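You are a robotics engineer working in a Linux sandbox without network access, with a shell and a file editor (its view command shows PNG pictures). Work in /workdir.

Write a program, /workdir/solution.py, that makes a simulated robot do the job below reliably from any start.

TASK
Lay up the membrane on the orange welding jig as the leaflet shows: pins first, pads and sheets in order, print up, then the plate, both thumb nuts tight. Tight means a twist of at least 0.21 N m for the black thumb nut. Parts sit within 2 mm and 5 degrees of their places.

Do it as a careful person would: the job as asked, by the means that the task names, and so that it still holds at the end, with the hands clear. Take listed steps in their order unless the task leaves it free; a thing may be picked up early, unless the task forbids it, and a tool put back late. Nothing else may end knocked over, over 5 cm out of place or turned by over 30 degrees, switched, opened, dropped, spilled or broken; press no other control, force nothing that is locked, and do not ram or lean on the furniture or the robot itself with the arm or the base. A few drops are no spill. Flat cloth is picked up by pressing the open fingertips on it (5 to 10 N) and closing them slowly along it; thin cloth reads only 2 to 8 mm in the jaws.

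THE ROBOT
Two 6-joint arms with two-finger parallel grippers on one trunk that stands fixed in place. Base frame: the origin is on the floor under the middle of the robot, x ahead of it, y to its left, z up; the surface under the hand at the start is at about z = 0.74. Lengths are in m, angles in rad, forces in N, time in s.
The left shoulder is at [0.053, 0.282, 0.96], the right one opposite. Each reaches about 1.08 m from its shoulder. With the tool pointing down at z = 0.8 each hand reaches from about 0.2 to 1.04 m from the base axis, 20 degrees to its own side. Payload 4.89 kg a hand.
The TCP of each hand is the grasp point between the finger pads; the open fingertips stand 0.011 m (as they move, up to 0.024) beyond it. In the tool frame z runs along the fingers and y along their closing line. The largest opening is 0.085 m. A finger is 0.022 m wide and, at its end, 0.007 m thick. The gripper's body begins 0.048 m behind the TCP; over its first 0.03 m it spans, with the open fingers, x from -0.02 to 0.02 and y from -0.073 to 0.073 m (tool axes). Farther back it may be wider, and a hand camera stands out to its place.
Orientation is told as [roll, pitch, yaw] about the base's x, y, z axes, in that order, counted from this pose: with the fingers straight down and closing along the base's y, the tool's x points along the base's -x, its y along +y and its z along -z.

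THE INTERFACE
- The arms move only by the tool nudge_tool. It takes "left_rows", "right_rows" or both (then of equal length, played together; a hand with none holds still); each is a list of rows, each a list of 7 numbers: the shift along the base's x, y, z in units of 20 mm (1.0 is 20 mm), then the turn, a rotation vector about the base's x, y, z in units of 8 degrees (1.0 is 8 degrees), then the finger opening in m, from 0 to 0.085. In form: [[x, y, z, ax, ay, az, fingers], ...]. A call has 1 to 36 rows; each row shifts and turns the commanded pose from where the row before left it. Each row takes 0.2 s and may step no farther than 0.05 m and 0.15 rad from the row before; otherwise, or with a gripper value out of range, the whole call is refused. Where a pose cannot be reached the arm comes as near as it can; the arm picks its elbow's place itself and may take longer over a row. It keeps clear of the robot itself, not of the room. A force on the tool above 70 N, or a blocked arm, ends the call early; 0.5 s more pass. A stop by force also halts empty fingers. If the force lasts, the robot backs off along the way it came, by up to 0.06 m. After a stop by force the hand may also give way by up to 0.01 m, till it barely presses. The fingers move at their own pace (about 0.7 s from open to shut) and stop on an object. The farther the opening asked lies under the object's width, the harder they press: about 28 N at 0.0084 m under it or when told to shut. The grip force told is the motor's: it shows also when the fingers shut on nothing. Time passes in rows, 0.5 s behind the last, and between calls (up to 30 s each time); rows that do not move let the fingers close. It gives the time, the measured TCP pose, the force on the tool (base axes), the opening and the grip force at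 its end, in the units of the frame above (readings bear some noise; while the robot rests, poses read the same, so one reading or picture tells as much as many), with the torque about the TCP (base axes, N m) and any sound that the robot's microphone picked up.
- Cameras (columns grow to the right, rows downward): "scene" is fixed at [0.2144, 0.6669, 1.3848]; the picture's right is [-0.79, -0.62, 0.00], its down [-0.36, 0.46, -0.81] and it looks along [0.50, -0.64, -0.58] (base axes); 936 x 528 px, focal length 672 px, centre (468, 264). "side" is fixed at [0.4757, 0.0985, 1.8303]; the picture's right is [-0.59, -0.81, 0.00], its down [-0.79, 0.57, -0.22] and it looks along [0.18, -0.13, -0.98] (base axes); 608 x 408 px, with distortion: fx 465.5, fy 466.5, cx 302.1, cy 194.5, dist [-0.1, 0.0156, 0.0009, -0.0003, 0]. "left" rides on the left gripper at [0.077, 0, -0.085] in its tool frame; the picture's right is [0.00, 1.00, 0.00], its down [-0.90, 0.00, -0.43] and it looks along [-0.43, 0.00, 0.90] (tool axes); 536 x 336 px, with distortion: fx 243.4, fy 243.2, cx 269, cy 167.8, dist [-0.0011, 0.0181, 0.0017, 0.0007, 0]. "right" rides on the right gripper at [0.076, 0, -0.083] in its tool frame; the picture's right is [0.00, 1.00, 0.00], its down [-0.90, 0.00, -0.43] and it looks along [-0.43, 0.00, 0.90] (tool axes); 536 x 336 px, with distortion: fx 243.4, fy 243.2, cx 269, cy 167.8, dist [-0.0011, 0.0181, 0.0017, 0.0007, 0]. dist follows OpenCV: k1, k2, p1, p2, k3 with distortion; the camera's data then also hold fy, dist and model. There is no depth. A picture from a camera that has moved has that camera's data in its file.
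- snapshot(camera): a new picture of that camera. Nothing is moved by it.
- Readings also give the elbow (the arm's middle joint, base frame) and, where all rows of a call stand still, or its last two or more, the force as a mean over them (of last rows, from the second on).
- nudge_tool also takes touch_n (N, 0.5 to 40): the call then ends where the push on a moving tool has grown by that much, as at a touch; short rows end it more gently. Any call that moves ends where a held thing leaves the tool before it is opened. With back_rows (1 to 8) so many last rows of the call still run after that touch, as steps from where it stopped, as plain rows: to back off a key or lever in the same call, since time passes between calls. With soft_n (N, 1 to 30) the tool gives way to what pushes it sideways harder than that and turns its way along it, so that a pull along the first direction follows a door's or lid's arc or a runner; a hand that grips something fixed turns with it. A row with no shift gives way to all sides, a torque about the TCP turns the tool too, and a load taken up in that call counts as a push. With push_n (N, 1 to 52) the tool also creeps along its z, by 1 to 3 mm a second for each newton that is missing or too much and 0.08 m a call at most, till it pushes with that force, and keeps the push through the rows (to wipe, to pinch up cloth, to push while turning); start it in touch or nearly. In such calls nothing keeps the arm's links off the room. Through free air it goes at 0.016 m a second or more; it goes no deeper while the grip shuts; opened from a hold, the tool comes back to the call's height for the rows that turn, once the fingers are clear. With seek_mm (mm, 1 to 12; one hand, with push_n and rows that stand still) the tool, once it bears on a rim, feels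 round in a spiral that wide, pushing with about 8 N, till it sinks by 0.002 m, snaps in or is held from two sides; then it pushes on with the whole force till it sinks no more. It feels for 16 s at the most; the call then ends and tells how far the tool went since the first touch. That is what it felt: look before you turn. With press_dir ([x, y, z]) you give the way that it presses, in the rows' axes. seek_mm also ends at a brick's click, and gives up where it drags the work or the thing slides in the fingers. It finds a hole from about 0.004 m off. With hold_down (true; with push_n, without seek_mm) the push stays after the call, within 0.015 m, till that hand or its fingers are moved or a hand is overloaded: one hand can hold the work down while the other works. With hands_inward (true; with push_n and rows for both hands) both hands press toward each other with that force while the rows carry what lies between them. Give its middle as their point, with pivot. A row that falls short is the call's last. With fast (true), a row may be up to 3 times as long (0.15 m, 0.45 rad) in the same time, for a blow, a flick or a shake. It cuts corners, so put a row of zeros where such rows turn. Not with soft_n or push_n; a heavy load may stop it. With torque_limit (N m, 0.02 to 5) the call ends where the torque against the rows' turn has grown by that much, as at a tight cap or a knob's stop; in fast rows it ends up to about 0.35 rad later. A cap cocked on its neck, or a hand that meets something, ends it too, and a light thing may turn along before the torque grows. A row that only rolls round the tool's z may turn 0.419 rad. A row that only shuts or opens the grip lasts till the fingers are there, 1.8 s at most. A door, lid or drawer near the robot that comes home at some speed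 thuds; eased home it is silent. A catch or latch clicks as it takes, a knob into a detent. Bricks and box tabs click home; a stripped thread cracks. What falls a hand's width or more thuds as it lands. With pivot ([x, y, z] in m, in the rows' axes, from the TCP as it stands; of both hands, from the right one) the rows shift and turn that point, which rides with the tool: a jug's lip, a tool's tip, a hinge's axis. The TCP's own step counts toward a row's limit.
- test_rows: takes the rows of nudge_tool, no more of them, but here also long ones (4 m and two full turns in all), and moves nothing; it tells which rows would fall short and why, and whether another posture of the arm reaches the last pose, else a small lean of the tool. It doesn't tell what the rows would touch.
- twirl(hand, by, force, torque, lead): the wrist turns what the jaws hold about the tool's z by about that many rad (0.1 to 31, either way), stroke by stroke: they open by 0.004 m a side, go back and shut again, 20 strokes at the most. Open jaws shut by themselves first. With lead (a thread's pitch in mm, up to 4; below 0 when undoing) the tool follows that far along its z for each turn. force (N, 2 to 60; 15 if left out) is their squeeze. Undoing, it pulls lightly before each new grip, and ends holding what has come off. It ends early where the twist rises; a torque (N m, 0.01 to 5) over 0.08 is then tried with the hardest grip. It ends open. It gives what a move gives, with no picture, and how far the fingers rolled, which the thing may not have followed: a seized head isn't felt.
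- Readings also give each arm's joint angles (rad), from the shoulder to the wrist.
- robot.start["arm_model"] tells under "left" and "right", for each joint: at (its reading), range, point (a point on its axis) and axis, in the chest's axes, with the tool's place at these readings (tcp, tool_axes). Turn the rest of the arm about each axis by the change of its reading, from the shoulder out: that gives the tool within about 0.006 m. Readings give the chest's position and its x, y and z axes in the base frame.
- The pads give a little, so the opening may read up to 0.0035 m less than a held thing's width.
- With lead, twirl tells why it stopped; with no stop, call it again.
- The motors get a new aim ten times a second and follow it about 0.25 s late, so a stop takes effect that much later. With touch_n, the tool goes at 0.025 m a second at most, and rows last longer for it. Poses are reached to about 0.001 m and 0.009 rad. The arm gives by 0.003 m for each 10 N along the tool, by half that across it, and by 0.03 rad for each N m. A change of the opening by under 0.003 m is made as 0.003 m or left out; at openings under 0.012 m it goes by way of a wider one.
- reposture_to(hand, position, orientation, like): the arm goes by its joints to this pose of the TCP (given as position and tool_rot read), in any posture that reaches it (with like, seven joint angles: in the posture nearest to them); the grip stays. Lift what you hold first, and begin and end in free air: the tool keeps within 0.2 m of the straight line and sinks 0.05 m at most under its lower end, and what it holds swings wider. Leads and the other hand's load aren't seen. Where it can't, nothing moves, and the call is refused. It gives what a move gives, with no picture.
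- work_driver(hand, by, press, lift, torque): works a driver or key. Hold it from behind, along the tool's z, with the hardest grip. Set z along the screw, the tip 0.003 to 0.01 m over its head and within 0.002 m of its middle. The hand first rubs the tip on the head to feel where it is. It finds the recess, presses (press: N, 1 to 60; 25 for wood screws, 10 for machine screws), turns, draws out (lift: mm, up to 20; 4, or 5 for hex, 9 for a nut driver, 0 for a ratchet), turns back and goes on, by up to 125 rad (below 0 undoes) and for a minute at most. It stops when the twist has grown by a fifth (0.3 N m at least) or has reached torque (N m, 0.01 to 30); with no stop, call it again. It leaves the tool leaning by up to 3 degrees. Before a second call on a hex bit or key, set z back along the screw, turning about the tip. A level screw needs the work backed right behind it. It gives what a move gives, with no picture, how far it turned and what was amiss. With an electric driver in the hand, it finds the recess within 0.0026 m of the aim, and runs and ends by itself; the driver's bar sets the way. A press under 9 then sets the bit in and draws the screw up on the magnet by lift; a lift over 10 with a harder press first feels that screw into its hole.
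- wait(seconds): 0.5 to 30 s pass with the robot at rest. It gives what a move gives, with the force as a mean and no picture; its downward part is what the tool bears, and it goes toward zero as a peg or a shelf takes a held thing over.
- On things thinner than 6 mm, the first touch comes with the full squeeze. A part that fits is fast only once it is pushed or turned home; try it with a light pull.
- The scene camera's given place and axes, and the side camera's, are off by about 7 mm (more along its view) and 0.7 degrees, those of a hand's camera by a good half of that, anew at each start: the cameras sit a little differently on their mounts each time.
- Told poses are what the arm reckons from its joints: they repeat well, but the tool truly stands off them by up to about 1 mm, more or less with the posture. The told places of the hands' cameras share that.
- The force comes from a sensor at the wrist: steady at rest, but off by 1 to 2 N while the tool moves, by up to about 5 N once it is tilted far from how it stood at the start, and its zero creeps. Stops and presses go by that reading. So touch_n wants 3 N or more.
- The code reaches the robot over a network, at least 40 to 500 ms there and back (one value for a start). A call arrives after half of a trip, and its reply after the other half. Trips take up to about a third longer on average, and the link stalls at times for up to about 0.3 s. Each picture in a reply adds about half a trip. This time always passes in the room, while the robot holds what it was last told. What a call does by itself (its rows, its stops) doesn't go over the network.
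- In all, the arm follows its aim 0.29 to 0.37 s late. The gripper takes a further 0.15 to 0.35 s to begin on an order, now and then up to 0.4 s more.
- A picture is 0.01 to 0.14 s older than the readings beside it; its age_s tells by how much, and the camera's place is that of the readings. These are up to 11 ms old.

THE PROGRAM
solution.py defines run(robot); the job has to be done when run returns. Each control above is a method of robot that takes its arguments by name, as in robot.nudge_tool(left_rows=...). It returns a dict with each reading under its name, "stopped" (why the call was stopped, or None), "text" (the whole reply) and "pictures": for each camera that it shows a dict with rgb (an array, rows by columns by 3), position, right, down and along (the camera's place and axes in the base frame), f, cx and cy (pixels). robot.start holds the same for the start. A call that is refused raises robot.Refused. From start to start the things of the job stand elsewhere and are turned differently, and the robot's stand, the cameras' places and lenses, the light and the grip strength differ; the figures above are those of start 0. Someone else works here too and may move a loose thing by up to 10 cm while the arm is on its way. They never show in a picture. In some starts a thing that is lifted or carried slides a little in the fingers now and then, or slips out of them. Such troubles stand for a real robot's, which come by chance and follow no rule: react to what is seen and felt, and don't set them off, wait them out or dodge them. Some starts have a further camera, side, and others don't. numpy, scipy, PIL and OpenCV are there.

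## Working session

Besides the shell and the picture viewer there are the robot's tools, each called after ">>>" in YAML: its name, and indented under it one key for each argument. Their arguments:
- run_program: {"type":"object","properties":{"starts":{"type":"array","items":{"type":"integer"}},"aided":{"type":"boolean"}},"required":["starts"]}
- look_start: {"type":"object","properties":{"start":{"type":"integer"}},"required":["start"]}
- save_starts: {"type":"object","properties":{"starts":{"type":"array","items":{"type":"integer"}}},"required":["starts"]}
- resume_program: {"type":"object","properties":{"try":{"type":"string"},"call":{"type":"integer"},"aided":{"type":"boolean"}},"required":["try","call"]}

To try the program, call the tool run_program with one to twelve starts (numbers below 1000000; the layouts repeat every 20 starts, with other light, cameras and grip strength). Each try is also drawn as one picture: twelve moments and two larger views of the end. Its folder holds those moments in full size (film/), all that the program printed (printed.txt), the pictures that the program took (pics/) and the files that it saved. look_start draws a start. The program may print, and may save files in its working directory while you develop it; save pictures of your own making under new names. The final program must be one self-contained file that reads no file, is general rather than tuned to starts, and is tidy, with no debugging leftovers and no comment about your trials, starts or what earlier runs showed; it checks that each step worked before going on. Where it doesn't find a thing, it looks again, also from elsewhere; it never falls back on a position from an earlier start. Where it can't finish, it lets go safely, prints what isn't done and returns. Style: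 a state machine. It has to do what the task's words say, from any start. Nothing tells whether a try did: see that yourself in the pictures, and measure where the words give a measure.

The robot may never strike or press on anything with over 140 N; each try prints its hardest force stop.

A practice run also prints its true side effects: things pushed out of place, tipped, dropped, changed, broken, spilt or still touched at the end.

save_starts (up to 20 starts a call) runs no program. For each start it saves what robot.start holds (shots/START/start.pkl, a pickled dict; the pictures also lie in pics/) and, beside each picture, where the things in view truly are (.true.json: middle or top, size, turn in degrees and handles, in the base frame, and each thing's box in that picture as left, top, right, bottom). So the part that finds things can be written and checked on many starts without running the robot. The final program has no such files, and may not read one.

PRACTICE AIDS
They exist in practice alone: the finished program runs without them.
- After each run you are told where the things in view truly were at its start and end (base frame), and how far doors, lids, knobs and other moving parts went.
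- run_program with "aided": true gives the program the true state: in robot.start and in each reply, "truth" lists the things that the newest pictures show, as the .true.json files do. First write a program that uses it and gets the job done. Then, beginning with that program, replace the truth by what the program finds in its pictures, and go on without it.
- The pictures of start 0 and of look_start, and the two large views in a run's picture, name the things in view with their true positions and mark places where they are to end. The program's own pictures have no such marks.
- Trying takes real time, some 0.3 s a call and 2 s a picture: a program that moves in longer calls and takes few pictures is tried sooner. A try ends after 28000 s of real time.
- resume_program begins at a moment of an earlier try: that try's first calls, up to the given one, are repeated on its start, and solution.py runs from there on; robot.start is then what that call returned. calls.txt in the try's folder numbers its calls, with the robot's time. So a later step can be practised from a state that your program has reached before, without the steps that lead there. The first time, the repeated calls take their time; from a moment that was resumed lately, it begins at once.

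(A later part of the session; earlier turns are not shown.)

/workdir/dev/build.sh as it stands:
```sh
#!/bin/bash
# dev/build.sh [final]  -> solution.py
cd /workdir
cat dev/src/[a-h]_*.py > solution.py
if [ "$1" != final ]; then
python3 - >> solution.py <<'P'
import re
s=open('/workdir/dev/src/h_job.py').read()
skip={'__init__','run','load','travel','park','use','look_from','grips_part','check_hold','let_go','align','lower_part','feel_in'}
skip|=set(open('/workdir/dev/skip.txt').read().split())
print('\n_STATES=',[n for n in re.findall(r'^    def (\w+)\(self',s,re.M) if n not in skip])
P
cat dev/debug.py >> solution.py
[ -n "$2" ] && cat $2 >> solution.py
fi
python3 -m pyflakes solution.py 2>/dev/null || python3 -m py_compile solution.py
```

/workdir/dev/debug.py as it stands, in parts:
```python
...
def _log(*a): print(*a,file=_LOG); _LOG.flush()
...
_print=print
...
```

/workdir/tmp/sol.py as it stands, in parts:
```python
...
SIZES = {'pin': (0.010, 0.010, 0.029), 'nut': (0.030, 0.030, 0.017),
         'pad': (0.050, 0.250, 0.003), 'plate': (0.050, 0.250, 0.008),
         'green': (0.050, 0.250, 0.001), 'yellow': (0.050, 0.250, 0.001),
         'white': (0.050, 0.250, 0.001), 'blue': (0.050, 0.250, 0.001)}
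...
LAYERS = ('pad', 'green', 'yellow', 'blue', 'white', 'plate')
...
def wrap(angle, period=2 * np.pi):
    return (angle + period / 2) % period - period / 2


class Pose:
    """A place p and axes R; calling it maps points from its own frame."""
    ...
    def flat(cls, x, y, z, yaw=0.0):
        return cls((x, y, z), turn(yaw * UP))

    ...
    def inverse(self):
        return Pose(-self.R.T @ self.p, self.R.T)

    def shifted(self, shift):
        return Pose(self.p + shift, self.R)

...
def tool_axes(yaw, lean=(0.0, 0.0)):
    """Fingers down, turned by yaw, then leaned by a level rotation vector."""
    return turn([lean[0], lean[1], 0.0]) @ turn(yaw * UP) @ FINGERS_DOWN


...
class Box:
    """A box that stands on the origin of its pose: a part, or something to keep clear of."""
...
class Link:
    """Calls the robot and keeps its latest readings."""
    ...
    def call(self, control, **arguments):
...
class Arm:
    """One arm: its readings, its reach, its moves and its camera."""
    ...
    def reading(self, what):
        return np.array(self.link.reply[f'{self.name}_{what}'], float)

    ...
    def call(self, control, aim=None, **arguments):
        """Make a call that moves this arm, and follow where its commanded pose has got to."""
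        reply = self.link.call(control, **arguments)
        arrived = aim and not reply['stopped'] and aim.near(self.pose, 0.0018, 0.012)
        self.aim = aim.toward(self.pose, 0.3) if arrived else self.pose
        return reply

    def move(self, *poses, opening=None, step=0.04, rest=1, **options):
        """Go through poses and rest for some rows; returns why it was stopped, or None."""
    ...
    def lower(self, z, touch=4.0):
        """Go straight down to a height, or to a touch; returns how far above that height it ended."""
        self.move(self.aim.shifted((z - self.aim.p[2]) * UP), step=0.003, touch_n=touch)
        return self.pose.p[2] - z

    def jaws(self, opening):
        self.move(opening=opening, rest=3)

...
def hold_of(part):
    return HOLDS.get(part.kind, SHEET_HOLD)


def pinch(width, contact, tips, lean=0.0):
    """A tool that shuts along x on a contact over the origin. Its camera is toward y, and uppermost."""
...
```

View /workdir/tmp/a.png

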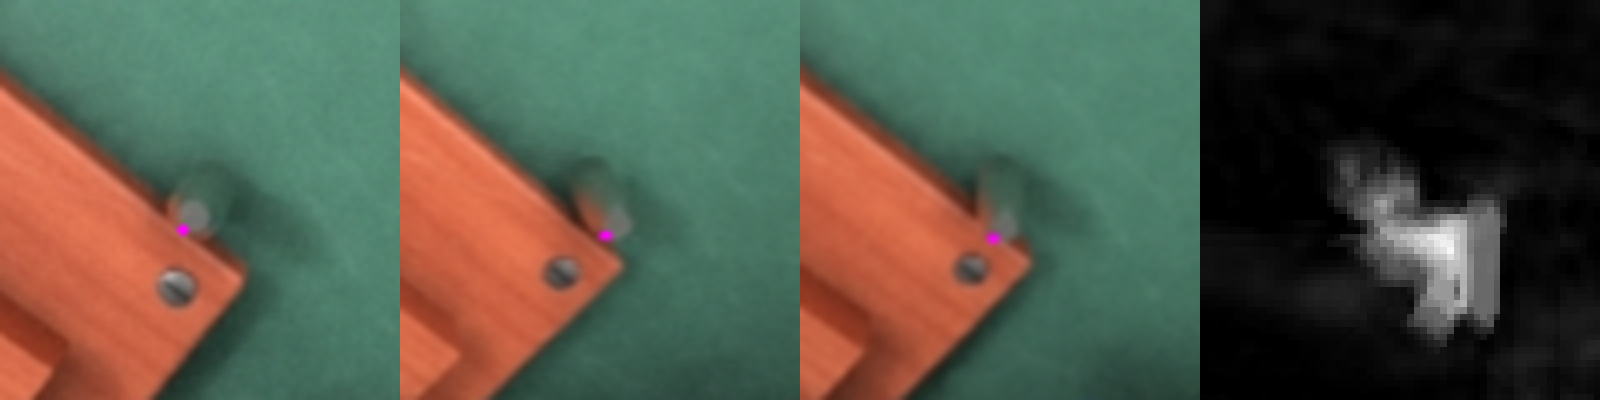

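```bash
cd /workdir && cat > dev/x2.py <<'P'

def run(robot):
    global _VERBOSE; _VERBOSE=False
    link=Link(robot); A={n:Arm(link,n) for n in ('left','right')}
    def truth(name,p=None,key=None):
        T=[t for t in _ST['truth'] if name in t['name']]
        return min(T,key=key or (lambda t:np.linalg.norm(np.array(t['centre'])-p)))
    _ST['truth']=robot.start['truth']
    def park(a): a.move(a.aim.shifted((0,0,max(0,0.9-a.aim.p[2]))),Pose((0.46,0.48*a.side,0.98),tool_axes(0)))
    for a in A.values(): park(a)
    link.call('snapshot',camera='scene')
    J=np.array(truth('blue',key=lambda t:0)['centre'])+(0.02,-0.295,0)
    jobs=[('green','green','right',0.047,truth('green',J)['centre']),('pad','pad','left',0.045,truth('pad',J+(0,.3,0))['centre']),('pin','register','left',0.004,truth('register',J+(.11,0,0))['centre'])]
    nut=truth('nut',key=lambda t:t['centre'][0]); jobs.append(('nut','nut','left' if nut['centre'][1]>0 else 'right',0.024,nut['centre']))
    events=0; lifts=0
    def cycle(kind,name,hand,ask,p,carry=True):
        nonlocal events,lifts
        a=A[hand]; t=truth(name,np.array(p)); S=SIZES[kind]
        if t['tilt']>2 or (kind in LAYERS and t['centre'][2]<0.765): return None
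        part=Box(kind,Pose.flat(*np.array(t['centre'])-(0,0,S[2]/2),np.radians(wrap(t['yaw']+90,180)) if kind in LAYERS else np.pi/2)); h=hold_of(part)
        g=pinch(S[0],h.contact,h.tips).shifted((0,0.022 if kind in LAYERS else 0,0)); tool=part.pose*g
        if kind=='pin' and abs(t['centre'][2]-0.758)<0.002: tool=tool.shifted((0,0,0.001))
        a.move(tool.shifted((0,0,0.10)),opening=h.openings[0]); a.move(tool.shifted((0,0,0.02))); a.lower(tool.p[2],5); a.jaws(ask)
        lifts+=1; t0=link.reply['time_s']; f0=a.reading('gripper_force'); last=(np.zeros(3),0)
        if not carry: _log(kind,'ask',ask,'w',a.width,f0); a.jaws(h.openings[0]); a.move(tool.shifted((0,0,0.1))); return
        up=tool.shifted((0,0,0.10)); d=np.array([-0.05,-0.2*a.side*(1 if kind in LAYERS else -0.5),0])
        way=[tool.shifted((0,0,0.03)),tool.shifted((0,0,0.065)),up,up.shifted(d/2),up.shifted(d),up.shifted(d/2),up,tool.shifted((0,0,0.04))]
        for k,w in enumerate(way):
            st=a.move(w,step=0.012 if k<3 else 0.025,rest=0)
            e=(a.pose*g.inverse())((0,0,S[2]/2)); t=truth(name,e); dev=(t['centre']-e)*1000
            if st or np.linalg.norm(dev-last[0])>2.2 or abs(t['tilt']-last[1])>1:
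                events+=1; _log(f"lift {lifts} {kind} F{f0} k{k} dt {link.reply['time_s']-t0:.1f} dev {dev.round(0)} tilt {t['tilt']} yaw {t['yaw']} at {t['centre']} w {a.width} {st}")
            last=(dev,t['tilt'])
            if st or a.width<ask+0.0008:
                a.jaws(h.openings[0]); a.move(up); t=truth(name,e); _log('   landed',t['centre'],t['tilt'],t['yaw'],'from',p); return t['centre']
        a.lower(tool.p[2]+0.0005,4); a.jaws(h.openings[0]); a.move(up)
        return truth(name,np.array(p))['centre']
    where={j[0]:j[4] for j in jobs}
    for n in range(3):
        for kind,name,hand,ask,_ in jobs:
            park(A['left' if hand=='right' else 'right'])
            for m in range(2):
                if where[kind] is not None: where[kind]=cycle(kind,name,hand,ask,where[kind])
    park(A['right'])
    cycle('yellow','yellow','left',0.038,J,False); cycle('blue','blue','left',0.046,J,False); park(A['left'])
    _print('lifts',lifts,'events',events)
P
dev/build.sh dev dev/x2.py
```

```text
(no output)
```

>>> run_program:
  starts: [52,53,72,73,61,67,71,74]
  aided: true

```text
start 52: the program ran to its end; ended at 664 s after 355 calls; force stops 0; side effects: none; picture: runs/014_start52/film.png
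truly, at the start (base frame, m): silicone pad middle [0.682, 0.314, 0.769], turned -89.0 degrees; green circuit sheet middle [0.764, -0.278, 0.768], turned -91.0 degrees; yellow spacer sheet middle [0.764, 0.31, 0.768], turned -89.0 degrees; white circuit sheet middle [0.6, -0.276, 0.768], turned -91.0 degrees; blue face sheet middle [0.6, 0.312, 0.768], turned -89.0 degrees; silicone pad middle [0.682, -0.28, 0.769], turned -91.0 degrees; pressure plate middle [0.8, 0.025, 0.744], turned -97.0 degrees; register pin middle [0.431, 0.272, 0.754], turned -3.0 degrees; register pin middle [0.73, 0.017, 0.758], turned -90.0 degrees; register pin middle [0.844, -0.155, 0.754], turned 142.0 degrees; black thumb nut middle [0.488, 0.147, 0.749], turned 98.0 degrees; black thumb nut middle [0.856, -0.26, 0.749], turned -121.0 degrees; keycap middle [0.664, 0.522, 0.751], turned -91.0 degrees; keycap middle [0.715, 0.523, 0.751], turned -88.0 degrees; keycap middle [0.617, 0.52, 0.751], turned -85.0 degrees; keycap middle [0.763, 0.521, 0.751], turned -88.0 degrees
truly, at the end (base frame, m): silicone pad middle [0.684, 0.314, 0.769], turned -90.0 degrees; green circuit sheet middle [0.749, -0.231, 0.768], turned -89.0 degrees; yellow spacer sheet middle [0.764, 0.31, 0.768], turned -89.0 degrees; white circuit sheet middle [0.6, -0.276, 0.768], turned -91.0 degrees; blue face sheet middle [0.6, 0.312, 0.768], turned -89.0 degrees; silicone pad middle [0.682, -0.28, 0.769], turned -91.0 degrees; pressure plate middle [0.807, 0.094, 0.744], turned -97.0 degrees; register pin middle [0.431, 0.272, 0.754], turned -3.0 degrees; register pin middle [0.73, 0.017, 0.758], turned -92.0 degrees; register pin middle [0.844, -0.155, 0.754], turned 142.0 degrees; black thumb nut middle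 [0.488, 0.147, 0.749], turned 103.0 degrees; black thumb nut middle [0.856, -0.26, 0.749], turned -121.0 degrees; keycap middle [0.617, 0.52, 0.751], turned -85.0 degrees; keycap middle [0.615, 0.574, 0.751], turned -91.0 degrees; keycap middle [0.664, 0.522, 0.751], turned -91.0 degrees; keycap middle [0.615, 0.624, 0.751], turned -93.0 degrees
lifts 26 events 7

start 53: the program ran to its end; ended at 700 s after 357 calls; force stops 0; side effects: none; picture: runs/014_start53/film.png
truly, at the start (base frame, m): silicone pad middle [0.732, 0.414, 0.769], turned -89.0 degrees; green circuit sheet middle [0.814, -0.178, 0.768], turned -91.0 degrees; yellow spacer sheet middle [0.814, 0.41, 0.768], turned -89.0 degrees; white circuit sheet middle [0.65, -0.176, 0.768], turned -91.0 degrees; blue face sheet middle [0.65, 0.412, 0.768], turned -89.0 degrees; silicone pad middle [0.732, -0.18, 0.769], turned -91.0 degrees; pressure plate middle [0.85, 0.093, 0.744], turned -89.0 degrees; register pin middle [0.499, 0.307, 0.754], turned 111.0 degrees; register pin middle [0.78, 0.117, 0.758], turned -90.0 degrees; register pin middle [0.511, -0.07, 0.754], turned -85.0 degrees; black thumb nut middle [0.566, 0.258, 0.749], turned -86.0 degrees; black thumb nut middle [0.539, -0.184, 0.749], turned 33.0 degrees; keycap middle [0.714, 0.622, 0.751], turned -91.0 degrees; keycap middle [0.667, 0.62, 0.751], turned -85.0 degrees; keycap middle [0.765, 0.623, 0.751], turned -88.0 degrees; leaflet middle [1.013, 0.134, 0.873], turned -88.0 degrees
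truly, at the end (base frame, m): silicone pad middle [0.734, 0.415, 0.769], turned -89.0 degrees; green circuit sheet middle [0.802, -0.133, 0.768], turned -92.0 degrees; yellow spacer sheet middle [0.815, 0.41, 0.768], turned -89.0 degrees; white circuit sheet middle [0.65, -0.176, 0.768], turned -91.0 degrees; blue face sheet middle [0.651, 0.412, 0.768], turned -89.0 degrees; silicone pad middle [0.732, -0.18, 0.769], turned -91.0 degrees; pressure plate middle [0.85, 0.093, 0.744], turned -89.0 degrees; register pin middle [0.499, 0.307, 0.754], turned 111.0 degrees; register pin middle [0.805, 0.221, 0.745], turned -86.0 degrees; black thumb nut middle [0.566, 0.258, 0.749], turned -86.0 degrees; black thumb nut middle [0.538, -0.184, 0.749], turned 34.0 degrees; keycap middle [0.667, 0.62, 0.751], turned -85.0 degrees; keycap middle [0.665, 0.674, 0.751], turned -91.0 degrees; keycap middle [0.714, 0.622, 0.751], turned -91.0 degrees; keycap middle [0.665, 0.724, 0.751], turned -93.0 degrees; keycap middle [0.716, 0.673, 0.751], turned -94.0 degrees
lifts 25 events 4

start 72: the program ran to its end; ended at 644 s after 327 calls; force stops 0; side effects: none; picture: runs/014_start72/film.png
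truly, at the start (base frame, m): silicone pad middle [0.682, 0.314, 0.769], turned -89.0 degrees; green circuit sheet middle [0.764, -0.278, 0.768], turned -91.0 degrees; yellow spacer sheet middle [0.764, 0.31, 0.768], turned -89.0 degrees; white circuit sheet middle [0.6, -0.276, 0.768], turned -91.0 degrees; blue face sheet middle [0.6, 0.312, 0.768], turned -89.0 degrees; silicone pad middle [0.682, -0.28, 0.769], turned -91.0 degrees; pressure plate middle [0.8, 0.025, 0.744], turned -97.0 degrees; register pin middle [0.431, 0.272, 0.754], turned -3.0 degrees; register pin middle [0.73, 0.017, 0.758], turned -90.0 degrees; register pin middle [0.844, -0.155, 0.754], turned 142.0 degrees; black thumb nut middle [0.488, 0.147, 0.749], turned 98.0 degrees; black thumb nut middle [0.856, -0.26, 0.749], turned -121.0 degrees; keycap middle [0.617, 0.52, 0.751], turned -85.0 degrees; keycap middle [0.664, 0.522, 0.751], turned -91.0 degrees; keycap middle [0.715, 0.523, 0.751], turned -88.0 degrees; keycap middle [0.763, 0.521, 0.751], turned -88.0 degrees
truly, at the end (base frame, m): silicone pad middle [0.684, 0.315, 0.769], turned -89.0 degrees; green circuit sheet middle [0.765, -0.277, 0.768], turned -91.0 degrees; yellow spacer sheet middle [0.764, 0.31, 0.768], turned -89.0 degrees; white circuit sheet middle [0.6, -0.276, 0.768], turned -91.0 degrees; blue face sheet middle [0.611, 0.319, 0.768], turned -79.0 degrees; silicone pad middle [0.682, -0.28, 0.769], turned -91.0 degrees; pressure plate middle [0.8, 0.025, 0.744], turned -97.0 degrees; register pin middle [0.431, 0.272, 0.754], turned -3.0 degrees; register pin middle [0.729, 0.017, 0.758], turned -104.0 degrees; register pin middle [0.844, -0.155, 0.754], turned 142.0 degrees; black thumb nut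 middle [0.609, 0.202, 0.749], turned 145.0 degrees; black thumb nut middle [0.856, -0.26, 0.749], turned -121.0 degrees; keycap middle [0.617, 0.52, 0.751], turned -85.0 degrees; keycap middle [0.615, 0.574, 0.751], turned -91.0 degrees; keycap middle [0.664, 0.522, 0.751], turned -91.0 degrees; keycap middle [0.615, 0.624, 0.751], turned -93.0 degrees
lifts 22 events 6

start 73: the program ran to its end; ended at 619 s after 359 calls; force stops 0; side effects: none; picture: runs/014_start73/film.png
truly, at the start (base frame, m): silicone pad middle [0.732, 0.414, 0.769], turned -89.0 degrees; green circuit sheet middle [0.814, -0.178, 0.768], turned -91.0 degrees; yellow spacer sheet middle [0.814, 0.41, 0.768], turned -89.0 degrees; white circuit sheet middle [0.65, -0.176, 0.768], turned -91.0 degrees; blue face sheet middle [0.65, 0.412, 0.768], turned -89.0 degrees; silicone pad middle [0.732, -0.18, 0.769], turned -91.0 degrees; pressure plate middle [0.85, 0.093, 0.744], turned -89.0 degrees; register pin middle [0.499, 0.307, 0.754], turned 111.0 degrees; register pin middle [0.78, 0.117, 0.758], turned -90.0 degrees; register pin middle [0.511, -0.07, 0.754], turned -85.0 degrees; black thumb nut middle [0.566, 0.258, 0.749], turned -86.0 degrees; black thumb nut middle [0.539, -0.184, 0.749], turned 33.0 degrees
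truly, at the end (base frame, m): silicone pad middle [0.732, 0.413, 0.769], turned -89.0 degrees; green circuit sheet middle [0.813, -0.177, 0.768], turned -91.0 degrees; yellow spacer sheet middle [0.814, 0.41, 0.768], turned -89.0 degrees; white circuit sheet middle [0.65, -0.176, 0.768], turned -91.0 degrees; blue face sheet middle [0.65, 0.412, 0.768], turned -89.0 degrees; silicone pad middle [0.732, -0.18, 0.769], turned -91.0 degrees; pressure plate middle [0.85, 0.093, 0.744], turned -89.0 degrees; register pin middle [0.499, 0.307, 0.754], turned 111.0 degrees; register pin middle [0.777, 0.116, 0.759], turned -89.0 degrees; register pin middle [0.511, -0.07, 0.754], turned -85.0 degrees; black thumb nut middle [0.566, 0.258, 0.749], turned -86.0 degrees; black thumb nut middle [0.54, -0.185, 0.749], turned 34.0 degrees; keycap middle [0.667, 0.62, 0.751], turned -85.0 degrees; keycap middle [0.665, 0.674, 0.751], turned -91.0 degrees; keycap middle [0.714, 0.622, 0.751], turned -91.0 degrees; keycap middle [0.665, 0.724, 0.751], turned -93.0 degrees
lifts 24 events 0

start 61: the program ran to its end; ended at 725 s after 389 calls; force stops 0; side effects: none; picture: runs/014_start61/film.png
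truly, at the start (base frame, m): silicone pad middle [0.632, 0.314, 0.769], turned -89.0 degrees; green circuit sheet middle [0.714, -0.278, 0.768], turned -91.0 degrees; yellow spacer sheet middle [0.714, 0.31, 0.768], turned -89.0 degrees; white circuit sheet middle [0.55, -0.276, 0.768], turned -91.0 degrees; blue face sheet middle [0.55, 0.312, 0.768], turned -89.0 degrees; silicone pad middle [0.632, -0.28, 0.769], turned -91.0 degrees; pressure plate middle [0.76, 0.015, 0.744], turned -92.0 degrees; register pin middle [0.68, 0.059, 0.758], turned -90.0 degrees; register pin middle [0.702, 0.025, 0.754], turned 26.0 degrees; register pin middle [0.488, -0.024, 0.754], turned -21.0 degrees; black thumb nut middle [0.805, 0.235, 0.749], turned 113.0 degrees; black thumb nut middle [0.399, -0.318, 0.749], turned -126.0 degrees; keycap middle [0.567, 0.52, 0.751], turned -85.0 degrees; keycap middle [0.614, 0.522, 0.751], turned -91.0 degrees; keycap middle [0.665, 0.523, 0.751], turned -88.0 degrees; keycap middle [0.713, 0.521, 0.751], turned -88.0 degrees
truly, at the end (base frame, m): silicone pad middle [0.632, 0.315, 0.769], turned -89.0 degrees; green circuit sheet middle [0.715, -0.277, 0.768], turned -91.0 degrees; yellow spacer sheet middle [0.714, 0.31, 0.768], turned -89.0 degrees; white circuit sheet middle [0.55, -0.276, 0.768], turned -91.0 degrees; blue face sheet middle [0.55, 0.312, 0.768], turned -89.0 degrees; silicone pad middle [0.632, -0.28, 0.769], turned -91.0 degrees; pressure plate middle [0.76, 0.015, 0.744], turned -92.0 degrees; register pin middle [0.68, 0.059, 0.758], turned -90.0 degrees; register pin middle [0.703, 0.024, 0.754], turned 33.0 degrees; register pin middle [0.488, -0.024, 0.754], turned -21.0 degrees; black thumb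 nut middle [0.805, 0.235, 0.749], turned 113.0 degrees; black thumb nut middle [0.4, -0.32, 0.749], turned -131.0 degrees; keycap middle [0.567, 0.52, 0.751], turned -85.0 degrees; keycap middle [0.565, 0.574, 0.751], turned -91.0 degrees; keycap middle [0.614, 0.522, 0.751], turned -91.0 degrees; keycap middle [0.565, 0.624, 0.751], turned -93.0 degrees
lifts 26 events 0

start 67: the program ran to its end; ended at 532 s after 298 calls; force stops 0; side effects: none; picture: runs/014_start67/film.png
truly, at the start (base frame, m): silicone pad middle [0.732, 0.314, 0.769], turned -89.0 degrees; green circuit sheet middle [0.814, -0.278, 0.768], turned -91.0 degrees; yellow spacer sheet middle [0.814, 0.31, 0.768], turned -89.0 degrees; white circuit sheet middle [0.65, -0.276, 0.768], turned -91.0 degrees; blue face sheet middle [0.65, 0.312, 0.768], turned -89.0 degrees; silicone pad middle [0.732, -0.28, 0.769], turned -91.0 degrees; pressure plate middle [0.86, 0.017, 0.744], turned -91.0 degrees; register pin middle [0.797, 0.129, 0.754], turned 156.0 degrees; register pin middle [0.78, 0.017, 0.758], turned -90.0 degrees; register pin middle [0.766, -0.085, 0.754], turned 175.0 degrees; black thumb nut middle [0.485, 0.358, 0.749], turned -142.0 degrees; black thumb nut middle [0.804, -0.067, 0.749], turned 179.0 degrees
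truly, at the end (base frame, m): silicone pad middle [0.732, 0.316, 0.769], turned -89.0 degrees; green circuit sheet middle [0.814, -0.277, 0.768], turned -92.0 degrees; yellow spacer sheet middle [0.814, 0.311, 0.768], turned -89.0 degrees; white circuit sheet middle [0.65, -0.276, 0.768], turned -91.0 degrees; blue face sheet middle [0.65, 0.312, 0.768], turned -89.0 degrees; silicone pad middle [0.732, -0.28, 0.769], turned -91.0 degrees; pressure plate middle [0.86, 0.017, 0.744], turned -91.0 degrees; register pin middle [0.797, 0.129, 0.754], turned 156.0 degrees; register pin middle [0.782, 0.035, 0.756], turned 174.0 degrees; register pin middle [0.766, -0.085, 0.754], turned 175.0 degrees; black thumb nut middle [0.486, 0.354, 0.749], turned -135.0 degrees; black thumb nut middle [0.804, -0.067, 0.749], turned 179.0 degrees; keycap middle [0.667, 0.521, 0.751], turned -85.0 degrees; keycap middle [0.665, 0.574, 0.751], turned -91.0 degrees; keycap middle [0.665, 0.624, 0.751], turned -93.0 degrees; keycap middle [0.714, 0.522, 0.751], turned -91.0 degrees
lifts 21 events 6

start 71: the program ran to its end; ended at 652 s after 381 calls; force stops 0; side effects: none; picture: runs/014_start71/film.png
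truly, at the start (base frame, m): silicone pad middle [0.682, 0.264, 0.769], turned -89.0 degrees; green circuit sheet middle [0.764, -0.328, 0.768], turned -91.0 degrees; yellow spacer sheet middle [0.764, 0.26, 0.768], turned -89.0 degrees; white circuit sheet middle [0.6, -0.326, 0.768], turned -91.0 degrees; blue face sheet middle [0.6, 0.262, 0.768], turned -89.0 degrees; silicone pad middle [0.682, -0.33, 0.769], turned -91.0 degrees; pressure plate middle [0.819, -0.046, 0.744], turned -89.0 degrees; register pin middle [0.707, -0.005, 0.754], turned 176.0 degrees; register pin middle [0.73, -0.033, 0.758], turned -90.0 degrees; register pin middle [0.728, -0.171, 0.754], turned 133.0 degrees; black thumb nut middle [0.745, 0.064, 0.749], turned 159.0 degrees; black thumb nut middle [0.86, -0.262, 0.749], turned -48.0 degrees; keycap middle [0.617, 0.47, 0.751], turned -85.0 degrees; keycap middle [0.664, 0.472, 0.751], turned -91.0 degrees; keycap middle [0.715, 0.473, 0.751], turned -88.0 degrees
truly, at the end (base frame, m): silicone pad middle [0.683, 0.269, 0.769], turned -88.0 degrees; green circuit sheet middle [0.765, -0.326, 0.768], turned -91.0 degrees; yellow spacer sheet middle [0.764, 0.26, 0.768], turned -89.0 degrees; white circuit sheet middle [0.6, -0.326, 0.768], turned -91.0 degrees; blue face sheet middle [0.6, 0.262, 0.768], turned -89.0 degrees; silicone pad middle [0.682, -0.33, 0.769], turned -91.0 degrees; pressure plate middle [0.819, -0.046, 0.744], turned -89.0 degrees; register pin middle [0.707, -0.005, 0.754], turned 176.0 degrees; register pin middle [0.73, -0.033, 0.758], turned -88.0 degrees; register pin middle [0.728, -0.171, 0.754], turned 133.0 degrees; black thumb nut middle [0.715, 0.108, 0.749], turned 164.0 degrees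; black thumb nut middle [0.86, -0.262, 0.749], turned -48.0 degrees; keycap middle [0.617, 0.47, 0.751], turned -85.0 degrees; keycap middle [0.615, 0.524, 0.751], turned -91.0 degrees; keycap middle [0.615, 0.574, 0.751], turned -93.0 degrees; keycap middle [0.664, 0.472, 0.751], turned -91.0 degrees
lifts 26 events 1

start 74: the program ran to its end; ended at 526 s after 293 calls; force stops 0; side effects: none; picture: runs/014_start74/film.png
truly, at the start (base frame, m): silicone pad middle [0.732, 0.264, 0.769], turned -89.0 degrees; green circuit sheet middle [0.814, -0.328, 0.768], turned -91.0 degrees; yellow spacer sheet middle [0.814, 0.26, 0.768], turned -89.0 degrees; white circuit sheet middle [0.65, -0.326, 0.768], turned -91.0 degrees; blue face sheet middle [0.65, 0.262, 0.768], turned -89.0 degrees; silicone pad middle [0.732, -0.33, 0.769], turned -91.0 degrees; pressure plate middle [0.856, -0.101, 0.744], turned -89.0 degrees; register pin middle [0.855, 0.053, 0.754], turned 121.0 degrees; register pin middle [0.78, -0.033, 0.758], turned -90.0 degrees; register pin middle [0.789, -0.153, 0.754], turned 159.0 degrees; black thumb nut middle [0.931, 0.215, 0.749], turned 44.0 degrees; black thumb nut middle [0.909, -0.324, 0.749], turned -80.0 degrees; keycap middle [0.714, 0.472, 0.751], turned -91.0 degrees; keycap middle [0.667, 0.47, 0.751], turned -85.0 degrees; keycap middle [0.765, 0.473, 0.751], turned -88.0 degrees; keycap middle [0.813, 0.471, 0.751], turned -88.0 degrees
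truly, at the end (base frame, m): silicone pad middle [0.732, 0.263, 0.769], turned -89.0 degrees; green circuit sheet middle [0.814, -0.329, 0.768], turned -91.0 degrees; yellow spacer sheet middle [0.814, 0.26, 0.768], turned -89.0 degrees; white circuit sheet middle [0.65, -0.326, 0.768], turned -91.0 degrees; blue face sheet middle [0.649, 0.262, 0.768], turned -89.0 degrees; silicone pad middle [0.732, -0.33, 0.769], turned -91.0 degrees; pressure plate middle [0.856, -0.101, 0.744], turned -89.0 degrees; register pin middle [0.855, 0.053, 0.754], turned 121.0 degrees; register pin middle [0.777, -0.032, 0.759], turned -89.0 degrees; register pin middle [0.789, -0.153, 0.754], turned 159.0 degrees; black thumb nut middle [0.931, 0.215, 0.749], turned 44.0 degrees; black thumb nut middle [0.901, -0.322, 0.752], turned -81.0 degrees; keycap middle [0.667, 0.47, 0.751], turned -85.0 degrees; keycap middle [0.665, 0.524, 0.751], turned -91.0 degrees; keycap middle [0.665, 0.574, 0.751], turned -93.0 degrees; keycap middle [0.666, 0.623, 0.751], turned -90.0 degrees
lifts 20 events 2
```

```bash
cd /workdir; for d in runs/014*; do echo "== $d"; grep -v "nudge_tool" $d/log.txt | cut -c1-170; done
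```

```text
== runs/014_start52
lift 2 green F17.0 k6 dt 11.5 dev [ -11.   34. -100.] tilt 0 yaw -89.0 at [0.75, -0.231, 0.768] w 0.0467 stopped in row 5 (right hand): the held thing left the tool; the 
   landed [0.75, -0.231, 0.768] 0 -89.0 from [0.764, -0.277, 0.768]
lift 9 green F1.6 k0 dt 1.3 dev [ -2.  -0. -27.] tilt 0 yaw -89.0 at [0.748, -0.232, 0.768] w 0.0471 None
   landed [0.748, -0.232, 0.768] 0 -89.0 from [0.75, -0.231, 0.768]
lift 10 green F2.7 k0 dt 1.2 dev [  0.   2. -26.] tilt 0 yaw -89.0 at [0.748, -0.231, 0.768] w 0.0467 stopped in row 2 (right hand): the held thing left the tool; the com
   landed [0.748, -0.231, 0.768] 0 -89.0 from [0.748, -0.232, 0.768]
lift 17 green F2.5 k0 dt 1.2 dev [  0.   1. -25.] tilt 0 yaw -89.0 at [0.748, -0.231, 0.768] w 0.0449 stopped in row 2 (right hand): the held thing left the tool; the com
   landed [0.748, -0.231, 0.768] 0 -89.0 from [0.748, -0.231, 0.768]
lift 18 green F2.8 k0 dt 1.3 dev [  1.   0. -26.] tilt 0 yaw -89.0 at [0.749, -0.231, 0.768] w 0.0467 None
   landed [0.749, -0.231, 0.768] 0 -89.0 from [0.748, -0.231, 0.768]
lift 19 pad F18.2 k7 dt 13.5 dev [-0.  1. -5.] tilt 5 yaw -90.0 at [0.684, 0.315, 0.804] w 0.0499 None
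lift 22 pin F25.4 k0 dt 1.5 dev [-0. -0. -1.] tilt 2 yaw -91.0 at [0.73, 0.018, 0.788] w 0.0099 None
yellow ask 0.038 w 0.0499 37.0
blue ask 0.046 w 0.0499 17.4
== runs/014_start53
lift 2 green F17.8 k6 dt 11.9 dev [ 0.  0. -3.] tilt 4 yaw -91.0 at [0.814, -0.177, 0.865] w 0.05 None
lift 17 green F18.2 k3 dt 6.1 dev [  11.  -38. -100.] tilt 0 yaw -92.0 at [0.803, -0.133, 0.768] w 0.0472 stopped in row 5 (right hand): the held thing left the tool; the
   landed [0.803, -0.133, 0.768] 0 -92.0 from [0.813, -0.178, 0.768]
lift 18 green F2.0 k0 dt 1.2 dev [ -1.  -0. -28.] tilt 0 yaw -92.0 at [0.802, -0.133, 0.768] w 0.0472 None
   landed [0.802, -0.133, 0.768] 0 -92.0 from [0.803, -0.133, 0.768]
lift 21 pin F12.9 k4 dt 7.7 dev [  75.    3. -113.] tilt 93 yaw -89.0 at [0.805, 0.22, 0.746] w 0.004 stopped in row 3 (left hand): the held thing left the tool; the comm
   landed [0.805, 0.221, 0.745] 90 -86.0 from [0.78, 0.117, 0.758]
yellow ask 0.038 w 0.05 25.8
blue ask 0.046 w 0.05 17.6
== runs/014_start61
yellow ask 0.038 w 0.0497 40.2
blue ask 0.046 w 0.0499 17.8
== runs/014_start67
lift 5 pin F28.6 k0 dt 1.6 dev [  2.  18. -34.] tilt 90 yaw 174.0 at [0.782, 0.035, 0.756] w 0.0029 stopped in row 3 (left hand): the held thing left the tool; the comman
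   landed [0.782, 0.035, 0.756] 90 174.0 from [0.78, 0.017, 0.758]
lift 8 green F18.4 k4 dt 7.5 dev [-0. -1. -5.] tilt 5 yaw -91.0 at [0.764, -0.078, 0.863] w 0.0499 None
lift 10 pad F17.3 k0 dt 1.4 dev [ -1.   1. -30.] tilt 0 yaw -89.0 at [0.731, 0.315, 0.769] w 0.0444 stopped in row 3 (left hand): the held thing left the tool; the comman
   landed [0.731, 0.315, 0.769] 0 -89.0 from [0.732, 0.314, 0.769]
lift 11 pad F19.5 k7 dt 12.4 dev [ 0. -0. -2.] tilt 2 yaw -89.0 at [0.731, 0.315, 0.807] w 0.0499 None
lift 14 green F18.1 k4 dt 7.4 dev [-0. -0. -2.] tilt 2 yaw -92.0 at [0.764, -0.078, 0.866] w 0.0499 None
lift 17 pad F16.3 k1 dt 2.7 dev [ 0. -1. -2.] tilt 2 yaw -89.0 at [0.732, 0.316, 0.832] w 0.0499 None
yellow ask 0.038 w 0.0499 40.6
blue ask 0.046 w 0.0499 18.2
== runs/014_start71
lift 23 nut F0.1 k0 dt 1.3 dev [-31.  44. -30.] tilt 0 yaw 163.0 at [0.715, 0.108, 0.749] w 0.0242 None
   landed [0.715, 0.108, 0.749] 0 163.0 from [0.746, 0.064, 0.749]
yellow ask 0.038 w 0.0499 28.8
blue ask 0.046 w 0.0499 19.0
== runs/014_start72
lift 2 green F20.3 k1 dt 3.7 dev [-0. -0. -3.] tilt 4 yaw -91.0 at [0.764, -0.277, 0.83] w 0.05 None
lift 3 pad F20.6 k3 dt 6.5 dev [ 0.  1. -7.] tilt 7 yaw -89.0 at [0.657, 0.215, 0.862] w 0.05 None
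lift 8 nut F24.5 k6 dt 10.5 dev [117.  44. -97.] tilt 168 yaw 89.0 at [0.605, 0.191, 0.752] w 0.0234 stopped in row 3 (left hand): the held thing left the tool; the comma
   landed [0.609, 0.202, 0.749] 180 145.0 from [0.488, 0.147, 0.749]
lift 11 pad F20.5 k7 dt 13.8 dev [ 1.  0. -4.] tilt 3 yaw -88.0 at [0.684, 0.315, 0.805] w 0.05 None
lift 17 pad F20.5 k5 dt 10.3 dev [ 1.  0. -4.] tilt 4 yaw -89.0 at [0.659, 0.216, 0.865] w 0.05 None
lift 20 pin F28.3 k0 dt 1.5 dev [-0. -0. -1.] tilt 2 yaw -106.0 at [0.729, 0.017, 0.789] w 0.0101 None
yellow ask 0.038 w 0.0497 41.6
blue ask 0.046 w 0.0497 19.9
== runs/014_start73
yellow ask 0.038 w 0.05 36.7
blue ask 0.046 w 0.05 16.6
== runs/014_start74
lift 12 pad F15.6 k5 dt 9.0 dev [-0.  0. -2.] tilt 3 yaw -89.0 at [0.707, 0.163, 0.867] w 0.0499 None
lift 14 nut F18.5 k2 dt 4.1 dev [ 14.  -1. -95.] tilt 65 yaw -88.0 at [0.924, -0.325, 0.755] w 0.0246 stopped in row 3 (right hand): the held thing left the tool; the com
   landed [0.901, -0.322, 0.752] 42 -81.0 from [0.91, -0.324, 0.749]
yellow ask 0.038 w 0.0499 32.3
blue ask 0.046 w 0.0495 17.5
```

```bash
cd /workdir; ls; ls dev dev/src tmp | head -120; wc -l dev/src/*
```

```text
__pycache__
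dev
pics
runs
shots
solution.py
start0
tmp
truth_all.txt
dev:
build.sh
collect1.py
data.py
debug.py
e1.py
e2.py
e3.py
e4.py
e5.py
e6.py
lib0.py
m1.py
m2.py
mont.py
skip.txt
src
vis0.py
x1.py
x2.py

dev/src:
a_head.py
b_view.py
c_fit.py
d_find.py
e_bench.py
f_arm.py
g_plan.py
h_job.py

tmp:
a.jpg
a.png
cal1.npy
cal_20.pkl
cal_21.pkl
cal_22.pkl
cal_23.pkl
cal_24.pkl
cal_25.pkl
cal_26.pkl
cal_27.pkl
cal_28.pkl
cal_29.pkl
cal_30.pkl
cal_31.pkl
cal_32.pkl
cal_34.pkl
cal_36.pkl
cal_50.pkl
lg
py
scenes0.jpg
scenes1.jpg
scenes2.jpg
scenes3.jpg
sol.py
v1.py
v10.py
v11.py
v12.py
v13.py
v2.py
v3.py
v4.py
v5.py
v6.py
v7.py
v8.py
v9.py
w1.py
w2.py
  201 dev/src/a_head.py
   67 dev/src/b_view.py
   92 dev/src/c_fit.py
  316 dev/src/d_find.py
   82 dev/src/e_bench.py
  139 dev/src/f_arm.py
  150 dev/src/g_plan.py
  385 dev/src/h_job.py
 1432 total
```

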